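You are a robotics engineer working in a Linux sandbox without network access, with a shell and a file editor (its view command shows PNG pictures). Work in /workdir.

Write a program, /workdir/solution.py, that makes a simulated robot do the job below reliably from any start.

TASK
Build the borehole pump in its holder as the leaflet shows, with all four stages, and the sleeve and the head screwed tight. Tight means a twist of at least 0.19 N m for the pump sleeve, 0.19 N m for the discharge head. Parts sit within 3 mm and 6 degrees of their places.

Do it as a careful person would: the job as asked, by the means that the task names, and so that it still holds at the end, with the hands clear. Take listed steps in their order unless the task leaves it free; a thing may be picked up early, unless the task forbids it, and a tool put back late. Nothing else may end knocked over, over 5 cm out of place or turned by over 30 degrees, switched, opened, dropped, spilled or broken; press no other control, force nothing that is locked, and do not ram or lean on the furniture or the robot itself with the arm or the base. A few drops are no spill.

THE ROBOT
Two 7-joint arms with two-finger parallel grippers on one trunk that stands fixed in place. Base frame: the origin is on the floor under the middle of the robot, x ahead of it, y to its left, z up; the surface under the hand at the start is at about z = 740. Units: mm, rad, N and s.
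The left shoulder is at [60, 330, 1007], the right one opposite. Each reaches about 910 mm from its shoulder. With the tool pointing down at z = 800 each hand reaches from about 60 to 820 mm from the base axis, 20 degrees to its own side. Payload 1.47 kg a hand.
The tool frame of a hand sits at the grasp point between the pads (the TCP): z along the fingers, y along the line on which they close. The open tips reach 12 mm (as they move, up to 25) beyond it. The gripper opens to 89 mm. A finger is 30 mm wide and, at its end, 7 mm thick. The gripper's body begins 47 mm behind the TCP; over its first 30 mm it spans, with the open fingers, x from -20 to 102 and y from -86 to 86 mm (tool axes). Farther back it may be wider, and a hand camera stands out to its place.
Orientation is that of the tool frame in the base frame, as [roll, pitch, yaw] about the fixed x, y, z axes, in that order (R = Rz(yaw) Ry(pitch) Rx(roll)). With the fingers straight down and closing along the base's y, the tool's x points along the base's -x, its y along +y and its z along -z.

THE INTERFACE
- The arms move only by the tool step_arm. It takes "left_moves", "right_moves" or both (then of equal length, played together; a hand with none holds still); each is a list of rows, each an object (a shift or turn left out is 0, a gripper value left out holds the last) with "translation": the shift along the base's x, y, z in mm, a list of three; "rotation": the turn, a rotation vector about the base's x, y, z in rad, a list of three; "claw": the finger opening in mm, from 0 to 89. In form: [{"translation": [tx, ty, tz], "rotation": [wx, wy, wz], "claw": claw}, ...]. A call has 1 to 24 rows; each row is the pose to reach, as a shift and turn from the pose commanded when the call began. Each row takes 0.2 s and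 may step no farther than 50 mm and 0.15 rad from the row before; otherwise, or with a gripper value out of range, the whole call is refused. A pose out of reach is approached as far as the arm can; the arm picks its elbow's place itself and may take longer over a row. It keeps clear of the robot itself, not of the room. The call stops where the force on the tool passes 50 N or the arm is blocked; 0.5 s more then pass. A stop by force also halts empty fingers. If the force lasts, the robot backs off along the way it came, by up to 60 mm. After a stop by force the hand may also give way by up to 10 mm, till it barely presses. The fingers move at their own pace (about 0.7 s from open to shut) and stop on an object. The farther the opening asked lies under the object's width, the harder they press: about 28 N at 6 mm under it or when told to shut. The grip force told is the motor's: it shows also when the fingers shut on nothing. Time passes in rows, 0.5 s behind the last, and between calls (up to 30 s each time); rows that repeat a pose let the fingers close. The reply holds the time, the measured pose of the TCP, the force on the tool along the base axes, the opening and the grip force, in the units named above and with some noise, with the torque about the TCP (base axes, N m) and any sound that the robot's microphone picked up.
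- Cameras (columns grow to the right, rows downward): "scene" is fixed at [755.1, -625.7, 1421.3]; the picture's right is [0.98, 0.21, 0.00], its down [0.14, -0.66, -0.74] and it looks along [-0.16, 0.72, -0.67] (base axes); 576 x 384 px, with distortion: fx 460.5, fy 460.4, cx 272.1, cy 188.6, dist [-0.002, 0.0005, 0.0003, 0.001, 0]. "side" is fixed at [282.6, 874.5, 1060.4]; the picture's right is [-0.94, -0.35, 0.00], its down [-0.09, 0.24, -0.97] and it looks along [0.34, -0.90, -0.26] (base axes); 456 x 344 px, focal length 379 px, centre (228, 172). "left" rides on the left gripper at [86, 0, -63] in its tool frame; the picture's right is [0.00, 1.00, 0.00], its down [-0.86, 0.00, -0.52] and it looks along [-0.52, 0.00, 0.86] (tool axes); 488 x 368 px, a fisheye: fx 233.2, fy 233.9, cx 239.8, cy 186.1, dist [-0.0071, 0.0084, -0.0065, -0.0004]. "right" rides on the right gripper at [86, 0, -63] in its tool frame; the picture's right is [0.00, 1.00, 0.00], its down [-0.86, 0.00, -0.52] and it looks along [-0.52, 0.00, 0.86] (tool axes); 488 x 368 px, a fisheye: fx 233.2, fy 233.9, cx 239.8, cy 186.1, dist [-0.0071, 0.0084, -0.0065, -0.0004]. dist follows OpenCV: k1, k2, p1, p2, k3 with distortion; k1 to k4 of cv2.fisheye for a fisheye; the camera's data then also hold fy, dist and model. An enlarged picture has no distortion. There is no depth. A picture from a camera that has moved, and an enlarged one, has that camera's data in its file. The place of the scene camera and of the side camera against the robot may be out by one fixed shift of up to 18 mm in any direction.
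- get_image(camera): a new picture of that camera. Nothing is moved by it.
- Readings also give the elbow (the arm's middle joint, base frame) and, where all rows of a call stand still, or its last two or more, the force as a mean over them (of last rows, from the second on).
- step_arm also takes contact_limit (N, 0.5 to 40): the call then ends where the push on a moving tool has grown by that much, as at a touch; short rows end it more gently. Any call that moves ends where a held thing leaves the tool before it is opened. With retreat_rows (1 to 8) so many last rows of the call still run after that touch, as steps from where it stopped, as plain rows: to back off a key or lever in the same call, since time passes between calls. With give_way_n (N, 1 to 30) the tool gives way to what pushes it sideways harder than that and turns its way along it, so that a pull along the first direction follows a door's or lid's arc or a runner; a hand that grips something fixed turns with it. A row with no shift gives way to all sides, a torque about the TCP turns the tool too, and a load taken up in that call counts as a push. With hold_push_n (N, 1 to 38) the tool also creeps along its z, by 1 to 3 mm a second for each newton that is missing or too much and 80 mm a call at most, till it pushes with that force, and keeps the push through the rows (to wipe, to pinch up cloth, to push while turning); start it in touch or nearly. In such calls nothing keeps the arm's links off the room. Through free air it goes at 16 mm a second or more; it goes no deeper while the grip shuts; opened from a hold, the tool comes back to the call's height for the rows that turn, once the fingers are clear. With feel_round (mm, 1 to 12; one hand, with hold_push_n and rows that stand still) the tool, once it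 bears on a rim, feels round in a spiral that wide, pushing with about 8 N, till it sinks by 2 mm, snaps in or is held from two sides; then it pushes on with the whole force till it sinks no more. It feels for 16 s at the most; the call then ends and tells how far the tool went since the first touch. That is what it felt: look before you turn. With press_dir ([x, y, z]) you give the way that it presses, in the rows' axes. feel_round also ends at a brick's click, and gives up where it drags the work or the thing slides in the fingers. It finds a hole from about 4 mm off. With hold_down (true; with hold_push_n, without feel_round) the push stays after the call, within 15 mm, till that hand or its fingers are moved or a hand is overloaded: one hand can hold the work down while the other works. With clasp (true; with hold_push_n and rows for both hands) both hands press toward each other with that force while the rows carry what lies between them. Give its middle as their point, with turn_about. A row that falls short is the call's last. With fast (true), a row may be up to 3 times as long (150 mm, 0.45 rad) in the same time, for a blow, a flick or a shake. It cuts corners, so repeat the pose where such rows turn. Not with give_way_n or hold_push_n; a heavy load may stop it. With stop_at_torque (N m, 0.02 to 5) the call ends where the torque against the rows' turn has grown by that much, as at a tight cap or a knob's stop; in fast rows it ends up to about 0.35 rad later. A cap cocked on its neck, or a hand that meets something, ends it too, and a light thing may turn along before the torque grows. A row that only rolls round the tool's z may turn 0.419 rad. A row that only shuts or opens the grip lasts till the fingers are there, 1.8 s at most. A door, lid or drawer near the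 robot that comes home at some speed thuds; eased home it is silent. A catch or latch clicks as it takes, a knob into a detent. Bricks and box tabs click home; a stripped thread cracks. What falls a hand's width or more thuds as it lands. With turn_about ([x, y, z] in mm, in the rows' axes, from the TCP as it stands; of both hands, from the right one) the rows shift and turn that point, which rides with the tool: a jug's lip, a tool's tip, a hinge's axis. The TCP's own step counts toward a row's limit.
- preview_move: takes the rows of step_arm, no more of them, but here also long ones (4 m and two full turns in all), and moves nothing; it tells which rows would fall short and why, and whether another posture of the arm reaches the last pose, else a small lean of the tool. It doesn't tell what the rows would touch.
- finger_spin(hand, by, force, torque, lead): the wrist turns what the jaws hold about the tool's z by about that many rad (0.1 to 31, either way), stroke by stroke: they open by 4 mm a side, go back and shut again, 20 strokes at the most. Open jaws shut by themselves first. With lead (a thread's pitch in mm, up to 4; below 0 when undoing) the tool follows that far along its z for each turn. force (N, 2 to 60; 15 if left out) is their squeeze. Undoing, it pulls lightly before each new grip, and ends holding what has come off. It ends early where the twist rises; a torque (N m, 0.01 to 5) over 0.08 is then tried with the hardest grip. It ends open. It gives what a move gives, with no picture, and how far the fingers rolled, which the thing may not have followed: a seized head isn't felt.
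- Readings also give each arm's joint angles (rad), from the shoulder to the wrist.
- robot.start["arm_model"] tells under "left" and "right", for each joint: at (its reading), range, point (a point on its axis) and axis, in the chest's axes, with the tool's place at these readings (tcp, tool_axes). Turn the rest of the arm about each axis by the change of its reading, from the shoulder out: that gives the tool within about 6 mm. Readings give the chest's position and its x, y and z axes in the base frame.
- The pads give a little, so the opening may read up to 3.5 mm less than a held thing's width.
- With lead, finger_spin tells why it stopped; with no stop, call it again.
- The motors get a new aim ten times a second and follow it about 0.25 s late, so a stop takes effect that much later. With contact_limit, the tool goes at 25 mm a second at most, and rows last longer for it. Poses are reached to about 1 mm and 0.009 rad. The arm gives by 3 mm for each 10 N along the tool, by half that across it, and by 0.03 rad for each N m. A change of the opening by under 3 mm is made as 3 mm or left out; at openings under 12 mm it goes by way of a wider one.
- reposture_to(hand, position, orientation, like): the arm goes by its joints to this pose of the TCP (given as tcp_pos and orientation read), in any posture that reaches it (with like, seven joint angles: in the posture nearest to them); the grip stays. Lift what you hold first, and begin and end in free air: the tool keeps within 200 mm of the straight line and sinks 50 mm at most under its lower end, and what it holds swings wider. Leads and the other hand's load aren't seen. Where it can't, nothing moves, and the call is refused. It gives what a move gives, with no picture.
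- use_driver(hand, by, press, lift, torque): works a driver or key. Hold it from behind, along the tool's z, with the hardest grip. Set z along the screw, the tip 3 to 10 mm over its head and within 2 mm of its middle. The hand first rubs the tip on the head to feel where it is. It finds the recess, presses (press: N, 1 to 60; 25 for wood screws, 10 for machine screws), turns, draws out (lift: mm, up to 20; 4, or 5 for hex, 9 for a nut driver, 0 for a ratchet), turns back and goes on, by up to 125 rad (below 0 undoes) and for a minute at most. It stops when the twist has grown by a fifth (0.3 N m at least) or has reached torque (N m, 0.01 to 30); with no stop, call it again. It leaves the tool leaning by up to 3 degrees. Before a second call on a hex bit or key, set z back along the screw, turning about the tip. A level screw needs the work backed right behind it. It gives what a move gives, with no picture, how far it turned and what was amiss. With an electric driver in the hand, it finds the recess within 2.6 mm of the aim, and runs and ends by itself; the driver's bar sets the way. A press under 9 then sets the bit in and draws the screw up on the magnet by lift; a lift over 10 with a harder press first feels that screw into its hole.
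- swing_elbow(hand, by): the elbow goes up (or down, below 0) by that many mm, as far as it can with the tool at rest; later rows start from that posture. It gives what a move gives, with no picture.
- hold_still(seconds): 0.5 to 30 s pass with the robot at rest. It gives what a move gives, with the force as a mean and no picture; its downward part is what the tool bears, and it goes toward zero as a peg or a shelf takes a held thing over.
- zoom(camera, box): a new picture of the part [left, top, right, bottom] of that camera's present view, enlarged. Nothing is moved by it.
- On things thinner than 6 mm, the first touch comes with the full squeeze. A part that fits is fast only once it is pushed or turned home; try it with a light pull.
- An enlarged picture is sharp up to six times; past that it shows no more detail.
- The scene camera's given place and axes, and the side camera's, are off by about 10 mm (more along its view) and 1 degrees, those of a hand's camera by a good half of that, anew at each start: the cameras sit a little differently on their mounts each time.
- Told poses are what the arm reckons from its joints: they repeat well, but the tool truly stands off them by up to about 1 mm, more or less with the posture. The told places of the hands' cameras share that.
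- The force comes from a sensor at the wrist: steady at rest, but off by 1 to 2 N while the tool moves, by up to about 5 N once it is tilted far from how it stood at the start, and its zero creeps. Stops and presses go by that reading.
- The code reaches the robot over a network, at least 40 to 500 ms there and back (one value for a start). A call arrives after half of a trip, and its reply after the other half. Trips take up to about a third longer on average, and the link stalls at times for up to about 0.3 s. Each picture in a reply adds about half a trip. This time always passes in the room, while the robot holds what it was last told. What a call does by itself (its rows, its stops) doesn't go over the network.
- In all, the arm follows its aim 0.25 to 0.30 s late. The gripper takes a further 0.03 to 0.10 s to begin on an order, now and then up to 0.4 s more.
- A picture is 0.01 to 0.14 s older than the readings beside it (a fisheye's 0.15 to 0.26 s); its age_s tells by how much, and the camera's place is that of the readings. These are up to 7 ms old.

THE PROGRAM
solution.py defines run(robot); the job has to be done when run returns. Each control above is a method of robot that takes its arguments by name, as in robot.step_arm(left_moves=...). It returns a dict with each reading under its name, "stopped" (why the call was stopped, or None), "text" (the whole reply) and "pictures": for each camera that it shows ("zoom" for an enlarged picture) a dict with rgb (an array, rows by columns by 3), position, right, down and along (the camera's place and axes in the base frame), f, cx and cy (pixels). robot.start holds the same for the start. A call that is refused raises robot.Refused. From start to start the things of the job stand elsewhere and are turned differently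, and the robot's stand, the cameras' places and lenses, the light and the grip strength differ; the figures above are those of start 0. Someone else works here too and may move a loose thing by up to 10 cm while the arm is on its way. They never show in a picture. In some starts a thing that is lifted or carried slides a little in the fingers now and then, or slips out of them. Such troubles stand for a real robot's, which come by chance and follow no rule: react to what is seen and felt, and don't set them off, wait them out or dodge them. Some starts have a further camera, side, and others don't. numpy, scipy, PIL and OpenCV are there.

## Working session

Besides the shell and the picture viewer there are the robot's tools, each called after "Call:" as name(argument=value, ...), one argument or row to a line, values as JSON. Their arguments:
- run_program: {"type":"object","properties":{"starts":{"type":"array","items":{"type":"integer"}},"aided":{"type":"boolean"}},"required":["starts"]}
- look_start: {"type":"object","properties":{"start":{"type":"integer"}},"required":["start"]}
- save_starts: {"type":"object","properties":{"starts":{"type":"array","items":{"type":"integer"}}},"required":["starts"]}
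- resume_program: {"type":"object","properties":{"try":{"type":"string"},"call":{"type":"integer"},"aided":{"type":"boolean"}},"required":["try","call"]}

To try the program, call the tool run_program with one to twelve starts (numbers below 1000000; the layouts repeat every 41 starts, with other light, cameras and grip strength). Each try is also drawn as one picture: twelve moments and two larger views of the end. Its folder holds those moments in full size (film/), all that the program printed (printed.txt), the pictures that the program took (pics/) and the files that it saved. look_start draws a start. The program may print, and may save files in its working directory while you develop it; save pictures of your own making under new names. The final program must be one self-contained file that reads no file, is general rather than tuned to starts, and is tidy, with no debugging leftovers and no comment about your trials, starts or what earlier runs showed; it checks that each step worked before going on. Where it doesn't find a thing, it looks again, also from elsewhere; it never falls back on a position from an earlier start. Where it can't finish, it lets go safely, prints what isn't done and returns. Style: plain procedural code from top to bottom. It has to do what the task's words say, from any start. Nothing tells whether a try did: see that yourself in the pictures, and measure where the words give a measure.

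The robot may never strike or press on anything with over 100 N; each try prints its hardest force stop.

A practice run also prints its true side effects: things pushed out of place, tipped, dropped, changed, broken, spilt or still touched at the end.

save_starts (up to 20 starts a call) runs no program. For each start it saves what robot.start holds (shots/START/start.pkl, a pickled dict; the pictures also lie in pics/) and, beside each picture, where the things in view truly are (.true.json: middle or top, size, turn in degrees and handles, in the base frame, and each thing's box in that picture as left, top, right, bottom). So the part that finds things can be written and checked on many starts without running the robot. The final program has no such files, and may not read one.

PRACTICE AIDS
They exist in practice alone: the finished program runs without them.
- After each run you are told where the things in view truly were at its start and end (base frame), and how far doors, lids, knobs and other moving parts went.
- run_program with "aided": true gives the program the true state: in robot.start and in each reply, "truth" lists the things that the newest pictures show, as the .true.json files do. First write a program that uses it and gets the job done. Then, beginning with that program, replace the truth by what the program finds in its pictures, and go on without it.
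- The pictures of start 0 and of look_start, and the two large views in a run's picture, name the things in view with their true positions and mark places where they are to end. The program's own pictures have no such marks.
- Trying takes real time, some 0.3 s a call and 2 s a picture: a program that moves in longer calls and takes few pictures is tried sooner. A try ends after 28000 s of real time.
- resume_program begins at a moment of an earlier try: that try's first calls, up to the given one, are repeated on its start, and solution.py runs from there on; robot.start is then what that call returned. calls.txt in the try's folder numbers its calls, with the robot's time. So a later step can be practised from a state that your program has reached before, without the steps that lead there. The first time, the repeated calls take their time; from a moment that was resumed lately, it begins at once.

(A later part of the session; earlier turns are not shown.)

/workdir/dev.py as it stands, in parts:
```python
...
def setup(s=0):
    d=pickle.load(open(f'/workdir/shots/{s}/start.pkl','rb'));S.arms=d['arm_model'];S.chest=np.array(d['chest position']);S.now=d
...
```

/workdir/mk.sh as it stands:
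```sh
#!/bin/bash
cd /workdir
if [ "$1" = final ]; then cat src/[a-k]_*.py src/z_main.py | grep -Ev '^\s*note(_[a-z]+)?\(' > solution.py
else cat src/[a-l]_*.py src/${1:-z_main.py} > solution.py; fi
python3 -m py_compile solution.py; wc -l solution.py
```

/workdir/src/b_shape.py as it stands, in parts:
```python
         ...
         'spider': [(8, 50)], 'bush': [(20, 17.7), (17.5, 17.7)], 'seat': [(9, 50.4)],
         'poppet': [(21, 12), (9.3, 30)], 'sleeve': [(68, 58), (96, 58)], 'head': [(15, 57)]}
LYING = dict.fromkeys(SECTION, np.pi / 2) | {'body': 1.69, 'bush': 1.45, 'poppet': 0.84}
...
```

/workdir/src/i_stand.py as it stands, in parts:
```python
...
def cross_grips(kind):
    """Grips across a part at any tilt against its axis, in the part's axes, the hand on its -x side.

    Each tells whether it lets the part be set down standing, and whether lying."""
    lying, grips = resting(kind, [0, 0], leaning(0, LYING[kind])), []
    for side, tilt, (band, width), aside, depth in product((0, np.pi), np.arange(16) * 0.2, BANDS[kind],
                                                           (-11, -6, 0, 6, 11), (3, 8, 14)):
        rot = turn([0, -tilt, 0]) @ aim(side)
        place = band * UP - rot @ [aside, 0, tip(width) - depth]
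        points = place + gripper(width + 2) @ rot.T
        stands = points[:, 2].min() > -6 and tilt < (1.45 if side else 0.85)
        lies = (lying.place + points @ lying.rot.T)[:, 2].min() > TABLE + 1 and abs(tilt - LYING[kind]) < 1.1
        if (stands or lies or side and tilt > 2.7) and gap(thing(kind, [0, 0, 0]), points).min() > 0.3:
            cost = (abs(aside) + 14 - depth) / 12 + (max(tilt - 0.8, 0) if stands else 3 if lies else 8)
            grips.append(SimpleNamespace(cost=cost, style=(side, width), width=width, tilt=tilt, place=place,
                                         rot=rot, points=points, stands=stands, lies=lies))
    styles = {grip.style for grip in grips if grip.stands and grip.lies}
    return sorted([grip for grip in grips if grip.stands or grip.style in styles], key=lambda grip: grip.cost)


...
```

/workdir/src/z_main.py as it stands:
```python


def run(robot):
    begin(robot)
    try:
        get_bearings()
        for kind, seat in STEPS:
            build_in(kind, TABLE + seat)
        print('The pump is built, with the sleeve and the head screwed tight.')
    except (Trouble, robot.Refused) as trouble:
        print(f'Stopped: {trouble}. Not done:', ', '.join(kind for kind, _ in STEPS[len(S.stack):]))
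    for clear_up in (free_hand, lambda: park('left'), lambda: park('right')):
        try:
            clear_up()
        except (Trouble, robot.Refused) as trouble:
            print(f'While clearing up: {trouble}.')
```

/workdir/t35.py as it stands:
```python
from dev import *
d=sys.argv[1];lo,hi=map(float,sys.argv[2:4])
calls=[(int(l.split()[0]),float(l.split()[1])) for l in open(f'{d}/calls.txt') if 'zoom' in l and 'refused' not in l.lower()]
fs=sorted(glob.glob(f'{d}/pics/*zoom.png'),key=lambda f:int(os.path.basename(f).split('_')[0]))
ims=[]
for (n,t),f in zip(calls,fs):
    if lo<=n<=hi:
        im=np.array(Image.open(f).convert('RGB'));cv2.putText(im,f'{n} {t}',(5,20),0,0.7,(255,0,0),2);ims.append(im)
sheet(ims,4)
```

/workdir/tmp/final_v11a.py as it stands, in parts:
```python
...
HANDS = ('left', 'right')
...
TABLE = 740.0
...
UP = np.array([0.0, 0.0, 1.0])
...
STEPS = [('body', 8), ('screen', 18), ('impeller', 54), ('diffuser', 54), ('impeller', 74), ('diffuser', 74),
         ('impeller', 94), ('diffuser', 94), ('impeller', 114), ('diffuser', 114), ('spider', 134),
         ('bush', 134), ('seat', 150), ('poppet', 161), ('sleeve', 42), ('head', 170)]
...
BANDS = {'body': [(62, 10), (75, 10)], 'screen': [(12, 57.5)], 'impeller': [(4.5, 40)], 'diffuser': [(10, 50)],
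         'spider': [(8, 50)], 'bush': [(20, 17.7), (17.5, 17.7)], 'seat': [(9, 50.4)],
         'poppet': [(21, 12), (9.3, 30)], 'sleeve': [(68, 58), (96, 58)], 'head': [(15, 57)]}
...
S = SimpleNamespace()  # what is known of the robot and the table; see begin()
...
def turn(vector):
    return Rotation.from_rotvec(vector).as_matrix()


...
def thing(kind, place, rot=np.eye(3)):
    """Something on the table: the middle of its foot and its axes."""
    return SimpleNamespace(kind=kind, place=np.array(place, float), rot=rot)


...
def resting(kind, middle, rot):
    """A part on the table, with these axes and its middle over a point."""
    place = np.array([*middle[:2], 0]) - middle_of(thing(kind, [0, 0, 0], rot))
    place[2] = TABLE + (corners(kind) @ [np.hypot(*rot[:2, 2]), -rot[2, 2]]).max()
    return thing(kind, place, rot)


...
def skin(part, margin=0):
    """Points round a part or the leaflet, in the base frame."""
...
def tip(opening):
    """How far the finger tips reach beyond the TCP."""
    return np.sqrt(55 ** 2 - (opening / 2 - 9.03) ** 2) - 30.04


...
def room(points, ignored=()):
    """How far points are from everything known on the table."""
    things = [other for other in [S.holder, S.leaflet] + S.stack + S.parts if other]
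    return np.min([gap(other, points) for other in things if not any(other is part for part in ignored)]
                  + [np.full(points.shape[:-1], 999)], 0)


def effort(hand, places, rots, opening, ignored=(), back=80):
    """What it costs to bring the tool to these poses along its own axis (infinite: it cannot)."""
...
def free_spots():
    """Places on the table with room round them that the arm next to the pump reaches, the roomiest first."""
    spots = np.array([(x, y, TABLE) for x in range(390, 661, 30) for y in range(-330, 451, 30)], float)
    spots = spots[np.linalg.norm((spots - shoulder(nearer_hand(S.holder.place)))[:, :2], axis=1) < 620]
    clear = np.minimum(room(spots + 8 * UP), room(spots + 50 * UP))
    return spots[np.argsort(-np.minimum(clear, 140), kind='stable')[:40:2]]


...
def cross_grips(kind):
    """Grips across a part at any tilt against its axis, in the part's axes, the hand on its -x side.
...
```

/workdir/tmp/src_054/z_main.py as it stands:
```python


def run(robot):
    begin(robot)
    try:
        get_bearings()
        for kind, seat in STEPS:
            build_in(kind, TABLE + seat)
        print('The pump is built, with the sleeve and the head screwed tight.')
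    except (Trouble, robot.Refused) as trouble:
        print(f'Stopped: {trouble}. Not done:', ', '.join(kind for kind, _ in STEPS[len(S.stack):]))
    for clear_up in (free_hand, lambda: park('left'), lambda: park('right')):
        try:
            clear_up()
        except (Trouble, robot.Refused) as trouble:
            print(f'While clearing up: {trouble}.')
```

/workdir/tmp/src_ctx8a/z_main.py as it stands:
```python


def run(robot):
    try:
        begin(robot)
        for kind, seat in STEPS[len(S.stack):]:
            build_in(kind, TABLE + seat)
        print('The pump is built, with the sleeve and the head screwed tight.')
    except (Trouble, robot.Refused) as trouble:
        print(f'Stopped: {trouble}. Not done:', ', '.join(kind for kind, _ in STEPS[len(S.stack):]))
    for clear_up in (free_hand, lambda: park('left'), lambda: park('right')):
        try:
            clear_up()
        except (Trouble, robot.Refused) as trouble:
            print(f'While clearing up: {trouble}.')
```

```bash
cd /workdir; grep -c "sleeve is no longer" runs/*/printed.txt | grep -v ":0" | xargs; ls -d runs/0[5-7]* | wc -l; cat runs/06*/notes.txt runs/05*/notes.txt 2>/dev/null | grep "across sleeve" | awk '{print $6,$8,$9,$10}' | sort | uniq -c
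cat > t51.py <<'E'
from dev import *
setup(100031)
BANDS['sleeve']=[(68,58),(82,58),(96,58)]
G=cross_grips('sleeve')
seen=set()
for g in G:
    band=round((g.place+g.rot@[0,0,tip(58)-8])[2]/14)*14
    k=(g.style[0]>0,round(g.tilt,1),band)
    if k not in seen and g.stands: seen.add(k);print(k,round(g.cost,2),g.place,g.stands,g.lies)
S.barred={h:[] for h in HANDS}
for hx,hy in ((570,-20),(570,80),(570,180),(670,30),(620,130)):
    S.holder=thing('holder',[hx,hy,TABLE],turn([0,0,0]));S.leaflet=thing('leaflet',[850,250,TABLE]);S.parts=[thing('head',[600,-200,TABLE])]
    S.stack=[thing(k,[hx,hy,TABLE+z]) for k,z in STEPS[:14]]
    out=[]
    for hand in HANDS:
        for tilt in (1.0,1.2,1.4):
            g=[g for g in G if g.stands and g.style[0]>0 and abs(g.tilt-tilt)<0.01][0]
            goals=[resting('sleeve',spot,turn([0,0,yaw])) for spot in free_spots() for yaw in np.arange(8)*np.pi/4]
            costs=np.array([0.005*i if room(skin(goal)).min()>15 else np.inf for i,goal in enumerate(goals)])
            costs+=effort(hand,np.array([goal.place+goal.rot@g.place+11*UP for goal in goals]),[goal.rot@g.rot for goal in goals],72)
            out.append((hand[0],tilt,round(float(costs.min()),2),int(np.isfinite(costs).sum()),goals[costs.argmin()].place[:2].astype(int).tolist()))
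    print(hx,hy,out)
E
python3 t51.py
```

```text
runs/032_start123/printed.txt:3 runs/032_start128/printed.txt:1 runs/032_start131/printed.txt:1 runs/053_start274/printed.txt:1 runs/057_start100016/printed.txt:1 runs/062_start100001/printed.txt:1 runs/067_start100039/printed.txt:1 runs/070_start100056/printed.txt:3 runs/071_start100056/printed.txt:1
121
      4 (3.141592653589793, 1.0 True True
     12 (3.141592653589793, 1.2 True True
      9 (3.141592653589793, 1.4 True True
      2 (3.141592653589793, 2.2 False True
      2 (3.141592653589793, 2.6 False True
      1 0 True  
      4 3.14 False  
     22 3.14 True  
(False, np.float64(0.0), 84) 0.0 [  0.     0.   103.21] True False
(False, np.float64(0.2), 84) 0.0 [ -1.43   0.   103.06] True False
(False, np.float64(0.4), 84) 0.0 [ -2.81   0.   102.64] True False
(False, np.float64(0.6), 98) 0.0 [ -4.07   0.   101.95] True True
(False, np.float64(0.8), 98) 0.0 [ -5.17   0.   101.02] True True
(True, np.float64(0.0), 84) 0.0 [  0.     0.   103.21] True False
(True, np.float64(0.2), 84) 0.0 [ -1.43   0.   103.06] True False
(True, np.float64(0.4), 84) 0.0 [ -2.81   0.   102.64] True False
(True, np.float64(0.6), 98) 0.0 [ -4.07   0.   101.95] True False
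(True, np.float64(0.8), 98) 0.0 [ -5.17   0.   101.02] True False
(True, np.float64(1.0), 84) 0.2 [-6.06  0.   85.89] True True
(True, np.float64(1.0), 98) 0.2 [-6.06  0.   99.89] True True
(True, np.float64(1.2), 70) 0.4 [-6.72  0.   70.61] True True
(True, np.float64(1.2), 84) 0.4 [-6.72  0.   84.61] True True
(True, np.float64(1.2), 98) 0.4 [-6.72  0.   98.61] True True
(False, np.float64(0.0), 98) 0.5 [  0.     0.   109.21] True False
(False, np.float64(0.2), 98) 0.5 [ -2.62   0.   108.94] True False
(False, np.float64(0.4), 98) 0.5 [ -5.14   0.   108.16] True False
(False, np.float64(0.6), 84) 0.5 [-9.02  0.   98.56] True True
(False, np.float64(0.8), 84) 0.5 [-9.47  0.   91.2 ] True True
(True, np.float64(0.0), 98) 0.5 [  0.     0.   109.21] True False
(True, np.float64(0.2), 98) 0.5 [  4.45  -0.   104.25] True False
(True, np.float64(0.4), 98) 0.5 [  2.72  -0.   104.97] True False
(True, np.float64(0.6), 84) 0.5 [-9.02  0.   98.56] True False
(True, np.float64(0.8), 84) 0.5 [-9.47  0.   91.2 ] True False
(True, np.float64(1.4), 70) 0.6 [-7.1   0.   69.22] True True
(True, np.float64(1.4), 84) 0.6 [-7.1   0.   83.22] True True
(True, np.float64(1.4), 98) 0.6 [-7.1   0.   97.22] True True
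(True, np.float64(1.0), 70) 0.7 [-9.31  0.   80.84] True True
(True, np.float64(1.2), 56) 0.9 [-8.89  0.   65.02] True True
(False, np.float64(0.8), 56) 0.92 [-12.83   0.    65.13] True True
(False, np.float64(0.8), 70) 0.92 [-13.06   0.    80.68] True True
(True, np.float64(0.8), 70) 0.92 [-13.06   0.    80.68] True True
(True, np.float64(1.4), 56) 1.1 [-8.12  0.   63.31] True True
(False, np.float64(0.6), 70) 1.42 [-16.54   0.    86.69] True True
(True, np.float64(0.6), 70) 1.42 [-16.54   0.    86.69] True False
(True, np.float64(1.4), 112) 1.52 [ -5.23  -0.   108.06] True True
(True, np.float64(1.0), 56) 1.62 [-17.06   0.    65.88] True True
(True, np.float64(1.0), 112) 1.62 [ -5.17  -0.   112.39] True True
(True, np.float64(1.2), 112) 1.82 [ -8.32  -0.   111.04] True True
(False, np.float64(0.6), 112) 1.83 [ -1.2    0.   117.24] True True
(False, np.float64(0.8), 112) 1.83 [ -5.4    0.   116.58] True True
(True, np.float64(0.6), 112) 1.83 [ -1.2   -0.   117.24] True False
(True, np.float64(0.8), 112) 1.83 [ -5.4   -0.   116.58] True False
570 -20 [('l', 1.0, 1.02, 74, [390, 120]), ('l', 1.2, 1.1, 43, [390, 120]), ('l', 1.4, 1.13, 30, [390, 120]), ('r', 1.0, 0.89, 75, [390, -330]), ('r', 1.2, 1.07, 43, [390, -150]), ('r', 1.4, 1.36, 24, [390, -120])]
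570 80 [('l', 1.0, 0.66, 74, [390, -120]), ('l', 1.2, 1.32, 38, [420, 270]), ('l', 1.4, 1.48, 18, [450, 270]), ('r', 1.0, 0.87, 59, [390, -60]), ('r', 1.2, 0.96, 43, [390, -60]), ('r', 1.4, 1.0, 30, [390, -60])]
570 180 [('l', 1.0, 0.66, 81, [390, -120]), ('l', 1.2, 1.42, 50, [420, 390]), ('l', 1.4, 1.56, 21, [450, 420]), ('r', 1.0, 0.82, 68, [390, 60]), ('r', 1.2, 0.94, 49, [390, 0]), ('r', 1.4, 1.0, 31, [390, -60])]
670 30 [('l', 1.0, 0.66, 76, [390, -120]), ('l', 1.2, 0.88, 41, [390, -120]), ('l', 1.4, 1.02, 24, [390, -120]), ('r', 1.0, 0.81, 81, [390, 120]), ('r', 1.2, 0.94, 57, [390, 0]), ('r', 1.4, 1.0, 38, [390, -60])]
620 130 [('l', 1.0, 0.66, 76, [390, -120]), ('l', 1.2, 1.05, 36, [390, 60]), ('l', 1.4, 1.09, 18, [390, 60]), ('r', 1.0, 0.81, 81, [390, 120]), ('r', 1.2, 0.94, 57, [390, 0]), ('r', 1.4, 1.0, 39, [390, -60])]
```

```bash
cd /workdir; python3 - <<'E'
p='src/b_shape.py' if "BANDS = " in open('src/b_shape.py').read() else 'src/a_head.py'
s=open(p).read()
s=s.replace("'sleeve': [(68, 58), (96, 58)]","'sleeve': [(68, 58), (82, 58), (96, 58)]")
open(p,'w').write(s)
p='src/i_stand.py'
s=open(p).read()
s=s.replace("""3 if lies else 8)
""","""3 if lies else 8)
            cost += (band - 68) / 28 * (kind == 'sleeve')  # held off its middle, it may swing in the fingers
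""")
open(p,'w').write(s)
E
grep -n "BANDS" src/*.py; d=runs/070_start100054; python3 t35.py $d 375 480; cat > t52.py <<'E'
import cv2,sys,numpy as np
k,cols=int(sys.argv[1]),int(sys.argv[2])
im=cv2.imread('/workdir/tmp/a.png');h=488
n=im.shape[0]//h;w=im.shape[1]//4
tiles=[im[i*h:(i+1)*h,j*w:(j+1)*w] for i in range(n) for j in range(4)]
tiles=[cv2.resize(t,(k,k),interpolation=cv2.INTER_AREA) for t in tiles]
while len(tiles)%cols: tiles.append(np.zeros_like(tiles[0]))
cv2.imwrite('/workdir/tmp/a.png',np.vstack([np.hstack(tiles[i:i+cols]) for i in range(0,len(tiles),cols)]))
E
python3 t52.py 300 6; cat runs/0[56]*/notes.txt | grep -E "lower poppet" | awk '{print $4, int($5)}' | sort | uniq -c
```

```text
src/b_shape.py:64:BANDS = {'body': [(62, 10), (75, 10)], 'screen': [(12, 57.5)], 'impeller': [(4.5, 40)], 'diffuser': [(10, 50)],
src/i_stand.py:38:    for side, tilt, (band, width), aside, depth in product((0, np.pi), np.arange(16) * 0.2, BANDS[kind],
     29 False 0
     11 False 1
      1 False 3
```

View /workdir/tmp/a.png

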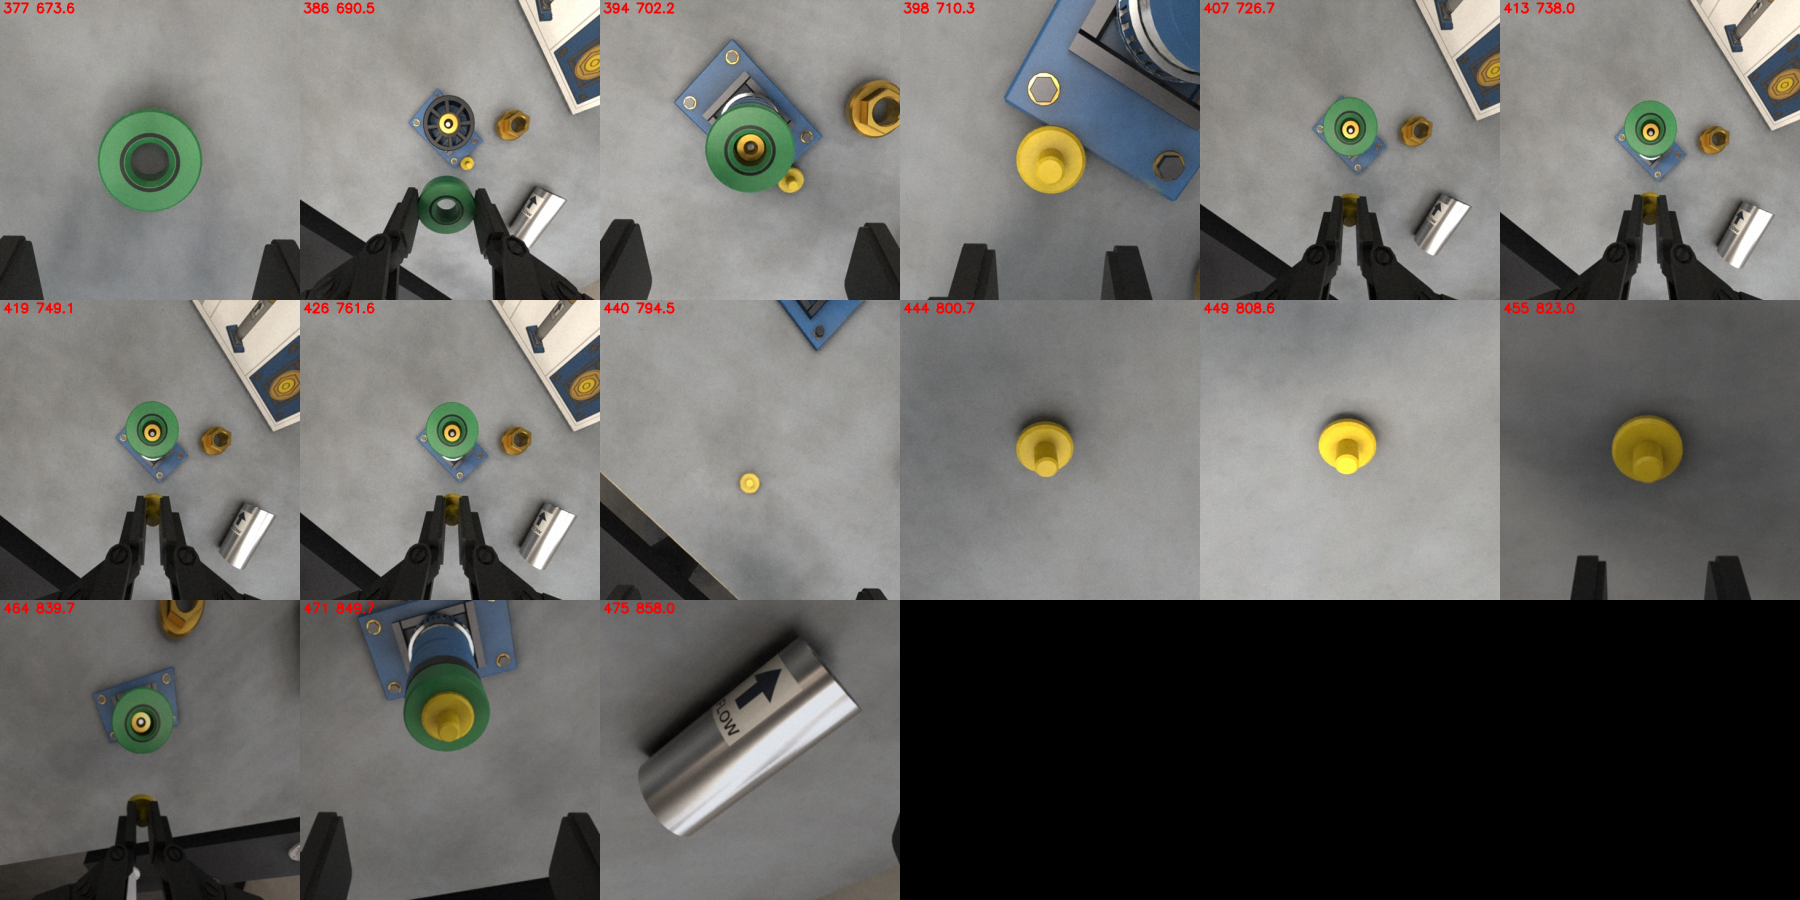

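```bash
cd /workdir; ./mk.sh final; awk 'length>120' solution.py; grep -nE "note|pickle|open\(|truth" solution.py; md5sum solution.py; cp solution.py tmp/final_v11b.py; diff tmp/final_v11a.py solution.py
```

```text
1590 solution.py
465ac491c130a66bb7210b579f62b421  solution.py
97c97
<          'poppet': [(21, 12), (9.3, 30)], 'sleeve': [(68, 58), (96, 58)], 'head': [(15, 57)]}
---
>          'poppet': [(21, 12), (9.3, 30)], 'sleeve': [(68, 58), (82, 58), (96, 58)], 'head': [(15, 57)]}
1256a1257
>             cost += (band - 68) / 28 * (kind == 'sleeve')  # held off its middle, it may swing in the fingers
```

Call:
run_program(
  starts=[100056,100062,100063,100064,100065,100066,100067,100068,100069,100070,100071],
)

```text
start 100056: the program ran to its end; ended at 931 s after 503 calls; force stops 0; side effects: none; picture: runs/072_start100056/film.png
truly, at the start (base frame, mm): inlet body middle [811.0, -95.0, 813.0], turned 99.0 degrees; inlet screen middle [597.0, 180.0, 752.0], turned -162.0 degrees; stage impeller middle [499.0, 326.0, 749.0], turned -59.0 degrees; stage diffuser middle [302.0, -122.0, 750.0], turned -95.0 degrees; stage impeller middle [658.0, 365.0, 749.0], turned 145.0 degrees; stage diffuser middle [828.0, -253.0, 750.0], turned -177.0 degrees; stage impeller middle [401.0, 82.0, 749.0], turned -124.0 degrees; stage diffuser middle [588.0, -80.0, 750.0], turned -18.0 degrees; stage impeller middle [589.0, 284.0, 749.0], turned -79.0 degrees; stage diffuser middle [473.0, -231.0, 750.0], turned 120.0 degrees; bearing spider middle [351.0, 174.0, 748.0], turned -88.0 degrees; flanged shaft bush middle [517.0, 24.0, 752.0], turned 170.0 degrees; valve seat middle [465.0, -346.0, 749.0], turned 22.0 degrees; valve poppet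 middle [404.0, -57.0, 754.0], turned 41.0 degrees; pump sleeve middle [690.0, 8.0, 769.0], turned 158.0 degrees; discharge head middle [638.0, -221.0, 762.0], turned -90.0 degrees
truly, at the end (base frame, mm): inlet body middle [570.0, 29.0, 821.0], turned 92.0 degrees; inlet screen middle [570.0, 30.0, 770.0], turned -57.0 degrees; stage impeller middle [570.0, 29.0, 843.0], turned -24.0 degrees; stage diffuser middle [570.0, 30.0, 844.0], turned -77.0 degrees; stage impeller middle [570.0, 29.0, 803.0], turned 152.0 degrees; stage diffuser middle [570.0, 30.0, 864.0], turned -146.0 degrees; stage impeller middle [570.0, 29.0, 863.0], turned -28.0 degrees; stage diffuser middle [571.0, 30.0, 804.0], turned 59.0 degrees; stage impeller middle [570.0, 29.0, 823.0], turned 32.0 degrees; stage diffuser middle [570.0, 29.0, 824.0], turned -133.0 degrees; bearing spider middle [570.0, 30.0, 882.0], turned -31.0 degrees; flanged shaft bush middle [570.0, 30.0, 886.0], turned 132.0 degrees; valve seat middle [571.0, 30.0, 899.0], turned 84.0 degrees; valve poppet middle [571.0, 30.0, 915.0], turned 162.0 degrees; pump sleeve middle [570.0, 29.0, 850.0], turned -28.0 degrees; discharge head middle [570.0, 29.0, 932.0], turned 31.0 degrees
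Trying again: the bush slipped out of the fingers.
The pump is built, with the sleeve and the head screwed tight.

start 100062: the program ran to its end; ended at 1094 s after 483 calls; force stops 0; side effects: none; picture: runs/072_start100062/film.png
truly, at the start (base frame, mm): inlet body middle [700.0, 179.0, 813.0], turned 15.0 degrees; inlet screen middle [685.0, -44.0, 752.0], turned 117.0 degrees; stage impeller middle [499.0, -44.0, 749.0], turned -85.0 degrees; stage diffuser middle [703.0, -322.0, 750.0], turned 48.0 degrees; stage impeller middle [592.0, 325.0, 749.0], turned 91.0 degrees; stage diffuser middle [408.0, -147.0, 750.0], turned -112.0 degrees; stage impeller middle [605.0, 207.0, 749.0], turned -74.0 degrees; stage diffuser middle [555.0, -393.0, 750.0], turned -121.0 degrees; stage impeller middle [528.0, 133.0, 749.0], turned 150.0 degrees; stage diffuser middle [419.0, 22.0, 750.0], turned -151.0 degrees; bearing spider middle [500.0, 56.0, 748.0], turned -107.0 degrees; flanged shaft bush middle [693.0, 302.0, 752.0], turned -31.0 degrees; valve seat middle [531.0, -307.0, 749.0], turned 59.0 degrees; valve poppet middle [608.0, -279.0, 754.0], turned -140.0 degrees; pump sleeve middle [711.0, -154.0, 769.0], turned 113.0 degrees; discharge head middle [567.0, -128.0, 762.0], turned 39.0 degrees
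truly, at the end (base frame, mm): inlet body middle [570.0, -20.0, 821.0], turned 89.0 degrees; inlet screen middle [570.0, -20.0, 770.0], turned -101.0 degrees; stage impeller middle [570.0, -20.0, 803.0], turned 89.0 degrees; stage diffuser middle [570.0, -20.0, 824.0], turned 174.0 degrees; stage impeller middle [570.0, -20.0, 863.0], turned 150.0 degrees; stage diffuser middle [570.0, -20.0, 864.0], turned -37.0 degrees; stage impeller middle [570.0, -20.0, 823.0], turned 30.0 degrees; stage diffuser middle [570.0, -20.0, 804.0], turned 18.0 degrees; stage impeller middle [570.0, -20.0, 843.0], turned -151.0 degrees; stage diffuser middle [570.0, -20.0, 844.0], turned -46.0 degrees; bearing spider middle [570.0, -20.0, 882.0], turned -122.0 degrees; flanged shaft bush middle [570.0, -20.0, 886.0], turned 38.0 degrees; valve seat middle [570.0, -20.0, 899.0], turned 178.0 degrees; valve poppet middle [570.0, -20.0, 915.0], turned -20.0 degrees; pump sleeve middle [570.0, -20.0, 850.0], turned 40.0 degrees; discharge head middle [570.0, -20.0, 932.0], turned 103.0 degrees
Trying again: the head is caught on the pump.
The pump is built, with the sleeve and the head screwed tight.

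start 100063: the program ran to its end; ended at 1062 s after 467 calls; force stops 0; side effects: none; picture: runs/072_start100063/film.png
truly, at the start (base frame, mm): inlet body middle [558.0, 187.0, 813.0], turned -179.0 degrees; inlet screen middle [530.0, 345.0, 752.0], turned -73.0 degrees; stage impeller middle [645.0, 289.0, 749.0], turned 140.0 degrees; stage diffuser middle [716.0, -77.0, 750.0], turned -7.0 degrees; stage impeller middle [528.0, 47.0, 749.0], turned 163.0 degrees; stage diffuser middle [724.0, 47.0, 750.0], turned 140.0 degrees; stage impeller middle [484.0, -94.0, 749.0], turned 180.0 degrees; stage diffuser middle [624.0, -302.0, 750.0], turned 0.0 degrees; stage impeller middle [724.0, 254.0, 749.0], turned -158.0 degrees; stage diffuser middle [753.0, -168.0, 750.0], turned 128.0 degrees; bearing spider middle [654.0, 409.0, 748.0], turned -177.0 degrees; flanged shaft bush middle [412.0, 220.0, 752.0], turned 67.0 degrees; valve seat middle [658.0, -181.0, 749.0], turned 174.0 degrees; valve poppet middle [837.0, -49.0, 754.0], turned -26.0 degrees; pump sleeve middle [357.0, -79.0, 769.0], turned 4.0 degrees; discharge head middle [572.0, -99.0, 762.0], turned 98.0 degrees
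truly, at the end (base frame, mm): inlet body middle [620.0, 29.0, 821.0], turned -90.0 degrees; inlet screen middle [620.0, 29.0, 770.0], turned -124.0 degrees; stage impeller middle [620.0, 29.0, 843.0], turned -150.0 degrees; stage diffuser middle [620.0, 29.0, 844.0], turned -97.0 degrees; stage impeller middle [620.0, 29.0, 803.0], turned 149.0 degrees; stage diffuser middle [620.0, 29.0, 804.0], turned -158.0 degrees; stage impeller middle [620.0, 29.0, 863.0], turned -90.0 degrees; stage diffuser middle [619.0, 29.0, 824.0], turned 119.0 degrees; stage impeller middle [619.0, 29.0, 823.0], turned -90.0 degrees; stage diffuser middle [620.0, 29.0, 864.0], turned -142.0 degrees; bearing spider middle [620.0, 29.0, 882.0], turned -117.0 degrees; flanged shaft bush middle [620.0, 29.0, 886.0], turned 83.0 degrees; valve seat middle [620.0, 29.0, 899.0], turned -81.0 degrees; valve poppet middle [621.0, 29.0, 915.0], turned -31.0 degrees; pump sleeve middle [620.0, 29.0, 850.0], turned 139.0 degrees; discharge head middle [620.0, 29.0, 932.0], turned -157.0 degrees
The pump is built, with the sleeve and the head screwed tight.

start 100064: the program ran to its end; ended at 1013 s after 474 calls; force stops 0; side effects: none; picture: runs/072_start100064/film.png
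truly, at the start (base frame, mm): inlet body middle [650.0, 60.0, 813.0], turned -143.0 degrees; inlet screen middle [712.0, 219.0, 752.0], turned -33.0 degrees; stage impeller middle [425.0, 100.0, 749.0], turned 23.0 degrees; stage diffuser middle [516.0, 88.0, 750.0], turned 45.0 degrees; stage impeller middle [592.0, 361.0, 749.0], turned -63.0 degrees; stage diffuser middle [569.0, -339.0, 750.0], turned 88.0 degrees; stage impeller middle [670.0, 141.0, 749.0], turned -6.0 degrees; stage diffuser middle [615.0, -141.0, 750.0], turned -92.0 degrees; stage impeller middle [472.0, -15.0, 749.0], turned -166.0 degrees; stage diffuser middle [722.0, -260.0, 750.0], turned 41.0 degrees; bearing spider middle [514.0, 177.0, 748.0], turned 170.0 degrees; flanged shaft bush middle [523.0, 380.0, 752.0], turned -144.0 degrees; valve seat middle [395.0, -274.0, 749.0], turned 125.0 degrees; valve poppet middle [538.0, -110.0, 754.0], turned -26.0 degrees; pump sleeve middle [712.0, -118.0, 769.0], turned 151.0 degrees; discharge head middle [624.0, -232.0, 762.0], turned 0.0 degrees
truly, at the end (base frame, mm): inlet body middle [570.0, -20.0, 821.0], turned -92.0 degrees; inlet screen middle [570.0, -20.0, 770.0], turned -62.0 degrees; stage impeller middle [570.0, -20.0, 863.0], turned 89.0 degrees; stage diffuser middle [571.0, -20.0, 804.0], turned 114.0 degrees; stage impeller middle [570.0, -21.0, 843.0], turned -31.0 degrees; stage diffuser middle [570.0, -20.0, 844.0], turned -151.0 degrees; stage impeller middle [570.0, -20.0, 823.0], turned 88.0 degrees; stage diffuser middle [570.0, -21.0, 824.0], turned -17.0 degrees; stage impeller middle [570.0, -20.0, 803.0], turned -91.0 degrees; stage diffuser middle [570.0, -21.0, 864.0], turned 162.0 degrees; bearing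 spider middle [570.0, -21.0, 882.0], turned -102.0 degrees; flanged shaft bush middle [570.0, -20.0, 886.0], turned -88.0 degrees; valve seat middle [570.0, -21.0, 899.0], turned 50.0 degrees; valve poppet middle [570.0, -20.0, 915.0], turned 35.0 degrees; pump sleeve middle [570.0, -20.0, 850.0], turned 41.0 degrees; discharge head middle [570.0, -20.0, 932.0], turned 119.0 degrees
The pump is built, with the sleeve and the head screwed tight.

start 100065: the program ran to its end; ended at 1203 s after 539 calls; force stops 0; side effects: none; picture: runs/072_start100065/film.png
truly, at the start (base frame, mm): inlet body middle [620.0, -136.0, 813.0], turned -18.0 degrees; inlet screen middle [583.0, 222.0, 752.0], turned 36.0 degrees; stage impeller middle [488.0, 136.0, 749.0], turned -125.0 degrees; stage diffuser middle [387.0, -3.0, 750.0], turned 171.0 degrees; stage impeller middle [495.0, -17.0, 749.0], turned 146.0 degrees; stage diffuser middle [413.0, -99.0, 750.0], turned 59.0 degrees; stage impeller middle [740.0, 215.0, 749.0], turned 48.0 degrees; stage diffuser middle [540.0, -225.0, 750.0], turned -70.0 degrees; stage impeller middle [706.0, 394.0, 749.0], turned 38.0 degrees; stage diffuser middle [646.0, 77.0, 750.0], turned -3.0 degrees; bearing spider middle [426.0, 327.0, 748.0], turned -31.0 degrees; flanged shaft bush middle [514.0, 69.0, 752.0], turned -165.0 degrees; valve seat middle [598.0, -378.0, 749.0], turned 108.0 degrees; valve poppet middle [643.0, 11.0, 754.0], turned 123.0 degrees; pump sleeve middle [832.0, -107.0, 769.0], turned 163.0 degrees; discharge head middle [728.0, -251.0, 762.0], turned 67.0 degrees
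truly, at the end (base frame, mm): inlet body middle [570.0, 29.0, 821.0], turned 90.0 degrees; inlet screen middle [570.0, 29.0, 770.0], turned -25.0 degrees; stage impeller middle [570.0, 29.0, 863.0], turned -90.0 degrees; stage diffuser middle [570.0, 29.0, 844.0], turned -85.0 degrees; stage impeller middle [570.0, 29.0, 803.0], turned 90.0 degrees; stage diffuser middle [570.0, 29.0, 864.0], turned 178.0 degrees; stage impeller middle [570.0, 30.0, 823.0], turned 150.0 degrees; stage diffuser middle [570.0, 29.0, 824.0], turned 51.0 degrees; stage impeller middle [570.0, 29.0, 843.0], turned 90.0 degrees; stage diffuser middle [570.0, 29.0, 804.0], turned -28.0 degrees; bearing spider middle [570.0, 29.0, 882.0], turned -30.0 degrees; flanged shaft bush middle [570.0, 30.0, 886.0], turned -7.0 degrees; valve seat middle [569.0, 29.0, 899.0], turned -115.0 degrees; valve poppet middle [569.0, 29.0, 915.0], turned 167.0 degrees; pump sleeve middle [570.0, 29.0, 850.0], turned -19.0 degrees; discharge head middle [570.0, 29.0, 932.0], turned -175.0 degrees
Trying again: the diffuser was not gripped.
The pump is built, with the sleeve and the head screwed tight.

start 100066: the program ran to its end; ended at 1308 s after 586 calls; force stops 0; side effects: none; picture: runs/072_start100066/film.png
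truly, at the start (base frame, mm): inlet body middle [464.0, 261.0, 813.0], turned -114.0 degrees; inlet screen middle [696.0, 189.0, 752.0], turned -12.0 degrees; stage impeller middle [357.0, 329.0, 749.0], turned 53.0 degrees; stage diffuser middle [695.0, 281.0, 750.0], turned -41.0 degrees; stage impeller middle [427.0, 517.0, 749.0], turned -17.0 degrees; stage diffuser middle [564.0, -238.0, 750.0], turned -21.0 degrees; stage impeller middle [606.0, 26.0, 749.0], turned -170.0 degrees; stage diffuser middle [325.0, 73.0, 750.0], turned 91.0 degrees; stage impeller middle [521.0, 359.0, 749.0], turned -125.0 degrees; stage diffuser middle [465.0, 140.0, 750.0], turned -1.0 degrees; bearing spider middle [348.0, 433.0, 748.0], turned 151.0 degrees; flanged shaft bush middle [629.0, 340.0, 752.0], turned 147.0 degrees; valve seat middle [756.0, -128.0, 749.0], turned 12.0 degrees; valve poppet middle [503.0, 25.0, 754.0], turned -157.0 degrees; pump sleeve middle [754.0, 67.0, 769.0], turned -41.0 degrees; discharge head middle [507.0, -115.0, 762.0], turned -147.0 degrees
truly, at the end (base frame, mm): inlet body middle [570.0, 180.0, 821.0], turned 92.0 degrees; inlet screen middle [570.0, 180.0, 770.0], turned 26.0 degrees; stage impeller middle [570.0, 180.0, 863.0], turned -28.0 degrees; stage diffuser middle [570.0, 181.0, 824.0], turned 52.0 degrees; stage impeller middle [570.0, 180.0, 843.0], turned -27.0 degrees; stage diffuser middle [570.0, 180.0, 864.0], turned 86.0 degrees; stage impeller middle [570.0, 180.0, 803.0], turned -85.0 degrees; stage diffuser middle [570.0, 180.0, 844.0], turned 155.0 degrees; stage impeller middle [570.0, 180.0, 823.0], turned -28.0 degrees; stage diffuser middle [571.0, 180.0, 804.0], turned 100.0 degrees; bearing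 spider middle [570.0, 180.0, 882.0], turned 156.0 degrees; flanged shaft bush middle [570.0, 180.0, 886.0], turned -95.0 degrees; valve seat middle [570.0, 180.0, 899.0], turned 104.0 degrees; valve poppet middle [571.0, 180.0, 915.0], turned -35.0 degrees; pump sleeve middle [570.0, 180.0, 850.0], turned -25.0 degrees; discharge head middle [570.0, 180.0, 932.0], turned -29.0 degrees
Trying again: the body slipped out of the fingers.
The pump is built, with the sleeve and the head screwed tight.

start 100067: the program ran to its end; ended at 963 s after 478 calls; force stops 0; side effects: none; picture: runs/072_start100067/film.png
truly, at the start (base frame, mm): inlet body middle [854.0, -90.0, 813.0], turned -141.0 degrees; inlet screen middle [451.0, 50.0, 752.0], turned -107.0 degrees; stage impeller middle [681.0, 118.0, 749.0], turned 66.0 degrees; stage diffuser middle [656.0, 50.0, 750.0], turned -177.0 degrees; stage impeller middle [471.0, 139.0, 749.0], turned -134.0 degrees; stage diffuser middle [556.0, -189.0, 750.0], turned 152.0 degrees; stage impeller middle [505.0, 280.0, 749.0], turned 4.0 degrees; stage diffuser middle [745.0, 28.0, 750.0], turned 62.0 degrees; stage impeller middle [419.0, 265.0, 749.0], turned -68.0 degrees; stage diffuser middle [441.0, -102.0, 750.0], turned -104.0 degrees; bearing spider middle [736.0, 320.0, 748.0], turned -4.0 degrees; flanged shaft bush middle [405.0, 114.0, 752.0], turned 156.0 degrees; valve seat middle [654.0, -336.0, 749.0], turned -47.0 degrees; valve poppet middle [717.0, -189.0, 754.0], turned -117.0 degrees; pump sleeve middle [620.0, 251.0, 769.0], turned -26.0 degrees; discharge head middle [546.0, -26.0, 762.0], turned 127.0 degrees
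truly, at the end (base frame, mm): inlet body middle [570.0, 80.0, 821.0], turned -91.0 degrees; inlet screen middle [570.0, 80.0, 770.0], turned 101.0 degrees; stage impeller middle [570.0, 80.0, 823.0], turned 154.0 degrees; stage diffuser middle [570.0, 80.0, 804.0], turned 142.0 degrees; stage impeller middle [570.0, 80.0, 803.0], turned -32.0 degrees; stage diffuser middle [570.0, 80.0, 824.0], turned -87.0 degrees; stage impeller middle [570.0, 80.0, 843.0], turned 92.0 degrees; stage diffuser middle [570.0, 80.0, 864.0], turned 93.0 degrees; stage impeller middle [570.0, 80.0, 863.0], turned 32.0 degrees; stage diffuser middle [570.0, 79.0, 844.0], turned 17.0 degrees; bearing spider middle [570.0, 80.0, 882.0], turned 57.0 degrees; flanged shaft bush middle [570.0, 80.0, 886.0], turned -97.0 degrees; valve seat middle [570.0, 80.0, 899.0], turned 89.0 degrees; valve poppet middle [570.0, 79.0, 915.0], turned 8.0 degrees; pump sleeve middle [570.0, 80.0, 850.0], turned -30.0 degrees; discharge head middle [570.0, 80.0, 932.0], turned -162.0 degrees
The pump is built, with the sleeve and the head screwed tight.

start 100068: the program ran to its end; ended at 1078 s after 515 calls; force stops 0; side effects: none; picture: runs/072_start100068/film.png
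truly, at the start (base frame, mm): inlet body middle [702.0, 48.0, 813.0], turned 113.0 degrees; inlet screen middle [627.0, 366.0, 752.0], turned -122.0 degrees; stage impeller middle [572.0, 464.0, 749.0], turned 73.0 degrees; stage diffuser middle [529.0, -74.0, 750.0], turned -75.0 degrees; stage impeller middle [493.0, 245.0, 749.0], turned -131.0 degrees; stage diffuser middle [529.0, -173.0, 750.0], turned -157.0 degrees; stage impeller middle [560.0, 283.0, 749.0], turned 88.0 degrees; stage diffuser middle [494.0, 75.0, 750.0], turned 102.0 degrees; stage impeller middle [483.0, 342.0, 749.0], turned 166.0 degrees; stage diffuser middle [339.0, -14.0, 750.0], turned 145.0 degrees; bearing spider middle [681.0, 256.0, 748.0], turned -122.0 degrees; flanged shaft bush middle [394.0, 154.0, 752.0], turned -109.0 degrees; valve seat middle [332.0, -255.0, 749.0], turned 119.0 degrees; valve poppet middle [628.0, 85.0, 754.0], turned 83.0 degrees; pump sleeve middle [785.0, -93.0, 769.0], turned -65.0 degrees; discharge head middle [573.0, -263.0, 762.0], turned -79.0 degrees
truly, at the end (base frame, mm): inlet body middle [570.0, 79.0, 821.0], turned 89.0 degrees; inlet screen middle [570.0, 79.0, 770.0], turned 42.0 degrees; stage impeller middle [570.0, 79.0, 803.0], turned 90.0 degrees; stage diffuser middle [570.0, 80.0, 824.0], turned 31.0 degrees; stage impeller middle [570.0, 79.0, 823.0], turned -30.0 degrees; stage diffuser middle [570.0, 79.0, 844.0], turned -38.0 degrees; stage impeller middle [570.0, 79.0, 843.0], turned -152.0 degrees; stage diffuser middle [570.0, 79.0, 804.0], turned -32.0 degrees; stage impeller middle [570.0, 79.0, 863.0], turned 89.0 degrees; stage diffuser middle [570.0, 79.0, 864.0], turned -97.0 degrees; bearing spider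 middle [570.0, 79.0, 882.0], turned -47.0 degrees; flanged shaft bush middle [570.0, 79.0, 886.0], turned 145.0 degrees; valve seat middle [570.0, 79.0, 899.0], turned 45.0 degrees; valve poppet middle [570.0, 78.0, 915.0], turned -66.0 degrees; pump sleeve middle [570.0, 79.0, 850.0], turned -20.0 degrees; discharge head middle [570.0, 79.0, 932.0], turned 54.0 degrees
Trying again: the impeller was not gripped.
The pump is built, with the sleeve and the head screwed tight.

start 100069: the program ran to its end; ended at 937 s after 498 calls; force stops 0; side effects: none; picture: runs/072_start100069/film.png
truly, at the start (base frame, mm): inlet body middle [485.0, -57.0, 813.0], turned 126.0 degrees; inlet screen middle [593.0, 243.0, 752.0], turned -65.0 degrees; stage impeller middle [487.0, 227.0, 749.0], turned -66.0 degrees; stage diffuser middle [368.0, 32.0, 750.0], turned -23.0 degrees; stage impeller middle [656.0, 94.0, 749.0], turned 141.0 degrees; stage diffuser middle [656.0, -140.0, 750.0], turned -9.0 degrees; stage impeller middle [401.0, 133.0, 749.0], turned -150.0 degrees; stage diffuser middle [603.0, -444.0, 750.0], turned -156.0 degrees; stage impeller middle [469.0, 44.0, 749.0], turned 80.0 degrees; stage diffuser middle [531.0, -267.0, 750.0], turned 23.0 degrees; bearing spider middle [498.0, 317.0, 748.0], turned 42.0 degrees; flanged shaft bush middle [493.0, 149.0, 752.0], turned 32.0 degrees; valve seat middle [354.0, -85.0, 749.0], turned 139.0 degrees; valve poppet middle [673.0, -63.0, 754.0], turned 158.0 degrees; pump sleeve middle [693.0, -276.0, 769.0], turned 19.0 degrees; discharge head middle [520.0, -183.0, 762.0], turned -99.0 degrees
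truly, at the end (base frame, mm): inlet body middle [570.0, -21.0, 821.0], turned 89.0 degrees; inlet screen middle [570.0, -21.0, 770.0], turned 161.0 degrees; stage impeller middle [570.0, -21.0, 843.0], turned 28.0 degrees; stage diffuser middle [570.0, -21.0, 864.0], turned -16.0 degrees; stage impeller middle [570.0, -21.0, 823.0], turned -151.0 degrees; stage diffuser middle [571.0, -20.0, 804.0], turned 98.0 degrees; stage impeller middle [570.0, -21.0, 863.0], turned 89.0 degrees; stage diffuser middle [570.0, -20.0, 844.0], turned -21.0 degrees; stage impeller middle [570.0, -21.0, 803.0], turned 150.0 degrees; stage diffuser middle [571.0, -21.0, 824.0], turned 140.0 degrees; bearing spider middle [570.0, -21.0, 882.0], turned 102.0 degrees; flanged shaft bush middle [570.0, -21.0, 886.0], turned 130.0 degrees; valve seat middle [571.0, -21.0, 899.0], turned -101.0 degrees; valve poppet middle [571.0, -21.0, 915.0], turned -97.0 degrees; pump sleeve middle [570.0, -21.0, 850.0], turned 30.0 degrees; discharge head middle [570.0, -21.0, 932.0], turned 5.0 degrees
Trying again: the diffuser slipped out of the fingers.
The pump is built, with the sleeve and the head screwed tight.

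start 100070: the program ran to its end; ended at 934 s after 524 calls; force stops 0; side effects: none; picture: runs/072_start100070/film.png
truly, at the start (base frame, mm): inlet body middle [679.0, -25.0, 813.0], turned -64.0 degrees; inlet screen middle [731.0, 111.0, 752.0], turned 84.0 degrees; stage impeller middle [667.0, 217.0, 749.0], turned 131.0 degrees; stage diffuser middle [581.0, -78.0, 750.0], turned -160.0 degrees; stage impeller middle [389.0, 147.0, 749.0], turned -78.0 degrees; stage diffuser middle [429.0, -103.0, 750.0], turned 16.0 degrees; stage impeller middle [736.0, 226.0, 749.0], turned -83.0 degrees; stage diffuser middle [532.0, -154.0, 750.0], turned -100.0 degrees; stage impeller middle [515.0, 179.0, 749.0], turned -64.0 degrees; stage diffuser middle [644.0, 62.0, 750.0], turned 24.0 degrees; bearing spider middle [612.0, 364.0, 748.0], turned 169.0 degrees; flanged shaft bush middle [499.0, 103.0, 752.0], turned 55.0 degrees; valve seat middle [382.0, -272.0, 749.0], turned -80.0 degrees; valve poppet middle [456.0, 28.0, 754.0], turned 66.0 degrees; pump sleeve middle [776.0, -117.0, 769.0], turned 151.0 degrees; discharge head middle [607.0, -276.0, 762.0], turned 53.0 degrees
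truly, at the end (base frame, mm): inlet body middle [570.0, 30.0, 821.0], turned -89.0 degrees; inlet screen middle [570.0, 31.0, 770.0], turned -141.0 degrees; stage impeller middle [570.0, 31.0, 823.0], turned 92.0 degrees; stage diffuser middle [570.0, 31.0, 824.0], turned -100.0 degrees; stage impeller middle [570.0, 30.0, 863.0], turned -28.0 degrees; stage diffuser middle [570.0, 31.0, 864.0], turned 142.0 degrees; stage impeller middle [570.0, 30.0, 843.0], turned 32.0 degrees; stage diffuser middle [570.0, 30.0, 844.0], turned 8.0 degrees; stage impeller middle [570.0, 30.0, 803.0], turned 32.0 degrees; stage diffuser middle [571.0, 30.0, 804.0], turned -3.0 degrees; bearing spider middle [571.0, 30.0, 882.0], turned -130.0 degrees; flanged shaft bush middle [570.0, 30.0, 886.0], turned 43.0 degrees; valve seat middle [571.0, 30.0, 899.0], turned -108.0 degrees; valve poppet middle [571.0, 31.0, 915.0], turned -174.0 degrees; pump sleeve middle [570.0, 30.0, 850.0], turned 103.0 degrees; discharge head middle [570.0, 30.0, 932.0], turned 175.0 degrees
Trying again: the sleeve slipped out of the fingers.
The pump is built, with the sleeve and the head screwed tight.

start 100071: the program ran to its end; ended at 957 s after 498 calls; force stops 0; side effects: none; picture: runs/072_start100071/film.png
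truly, at the start (base frame, mm): inlet body middle [379.0, 103.0, 813.0], turned -173.0 degrees; inlet screen middle [726.0, 191.0, 752.0], turned -98.0 degrees; stage impeller middle [461.0, 117.0, 749.0], turned 87.0 degrees; stage diffuser middle [446.0, 193.0, 750.0], turned 82.0 degrees; stage impeller middle [489.0, 38.0, 749.0], turned 10.0 degrees; stage diffuser middle [541.0, -45.0, 750.0], turned -100.0 degrees; stage impeller middle [585.0, 189.0, 749.0], turned 8.0 degrees; stage diffuser middle [721.0, 93.0, 750.0], turned -9.0 degrees; stage impeller middle [395.0, 264.0, 749.0], turned 91.0 degrees; stage diffuser middle [455.0, -95.0, 750.0], turned 40.0 degrees; bearing spider middle [510.0, 427.0, 748.0], turned 119.0 degrees; flanged shaft bush middle [544.0, 245.0, 752.0], turned 77.0 degrees; valve seat middle [612.0, -215.0, 749.0], turned 12.0 degrees; valve poppet middle [539.0, -163.0, 754.0], turned 119.0 degrees; pump sleeve middle [711.0, -135.0, 769.0], turned 177.0 degrees; discharge head middle [606.0, -314.0, 762.0], turned -8.0 degrees
truly, at the end (base frame, mm): inlet body middle [570.0, 80.0, 821.0], turned -88.0 degrees; inlet screen middle [570.0, 80.0, 770.0], turned -113.0 degrees; stage impeller middle [570.0, 80.0, 843.0], turned 152.0 degrees; stage diffuser middle [570.0, 80.0, 844.0], turned 129.0 degrees; stage impeller middle [570.0, 79.0, 803.0], turned -28.0 degrees; stage diffuser middle [570.0, 80.0, 804.0], turned 10.0 degrees; stage impeller middle [570.0, 79.0, 823.0], turned -89.0 degrees; stage diffuser middle [570.0, 80.0, 864.0], turned -112.0 degrees; stage impeller middle [570.0, 79.0, 863.0], turned 153.0 degrees; stage diffuser middle [570.0, 80.0, 824.0], turned 147.0 degrees; bearing spider middle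 [570.0, 80.0, 882.0], turned -178.0 degrees; flanged shaft bush middle [570.0, 80.0, 886.0], turned 158.0 degrees; valve seat middle [570.0, 80.0, 899.0], turned 151.0 degrees; valve poppet middle [570.0, 80.0, 915.0], turned -134.0 degrees; pump sleeve middle [570.0, 80.0, 850.0], turned -17.0 degrees; discharge head middle [570.0, 80.0, 932.0], turned 129.0 degrees
Trying again: the bush was not gripped.
The pump is built, with the sleeve and the head screwed tight.
```

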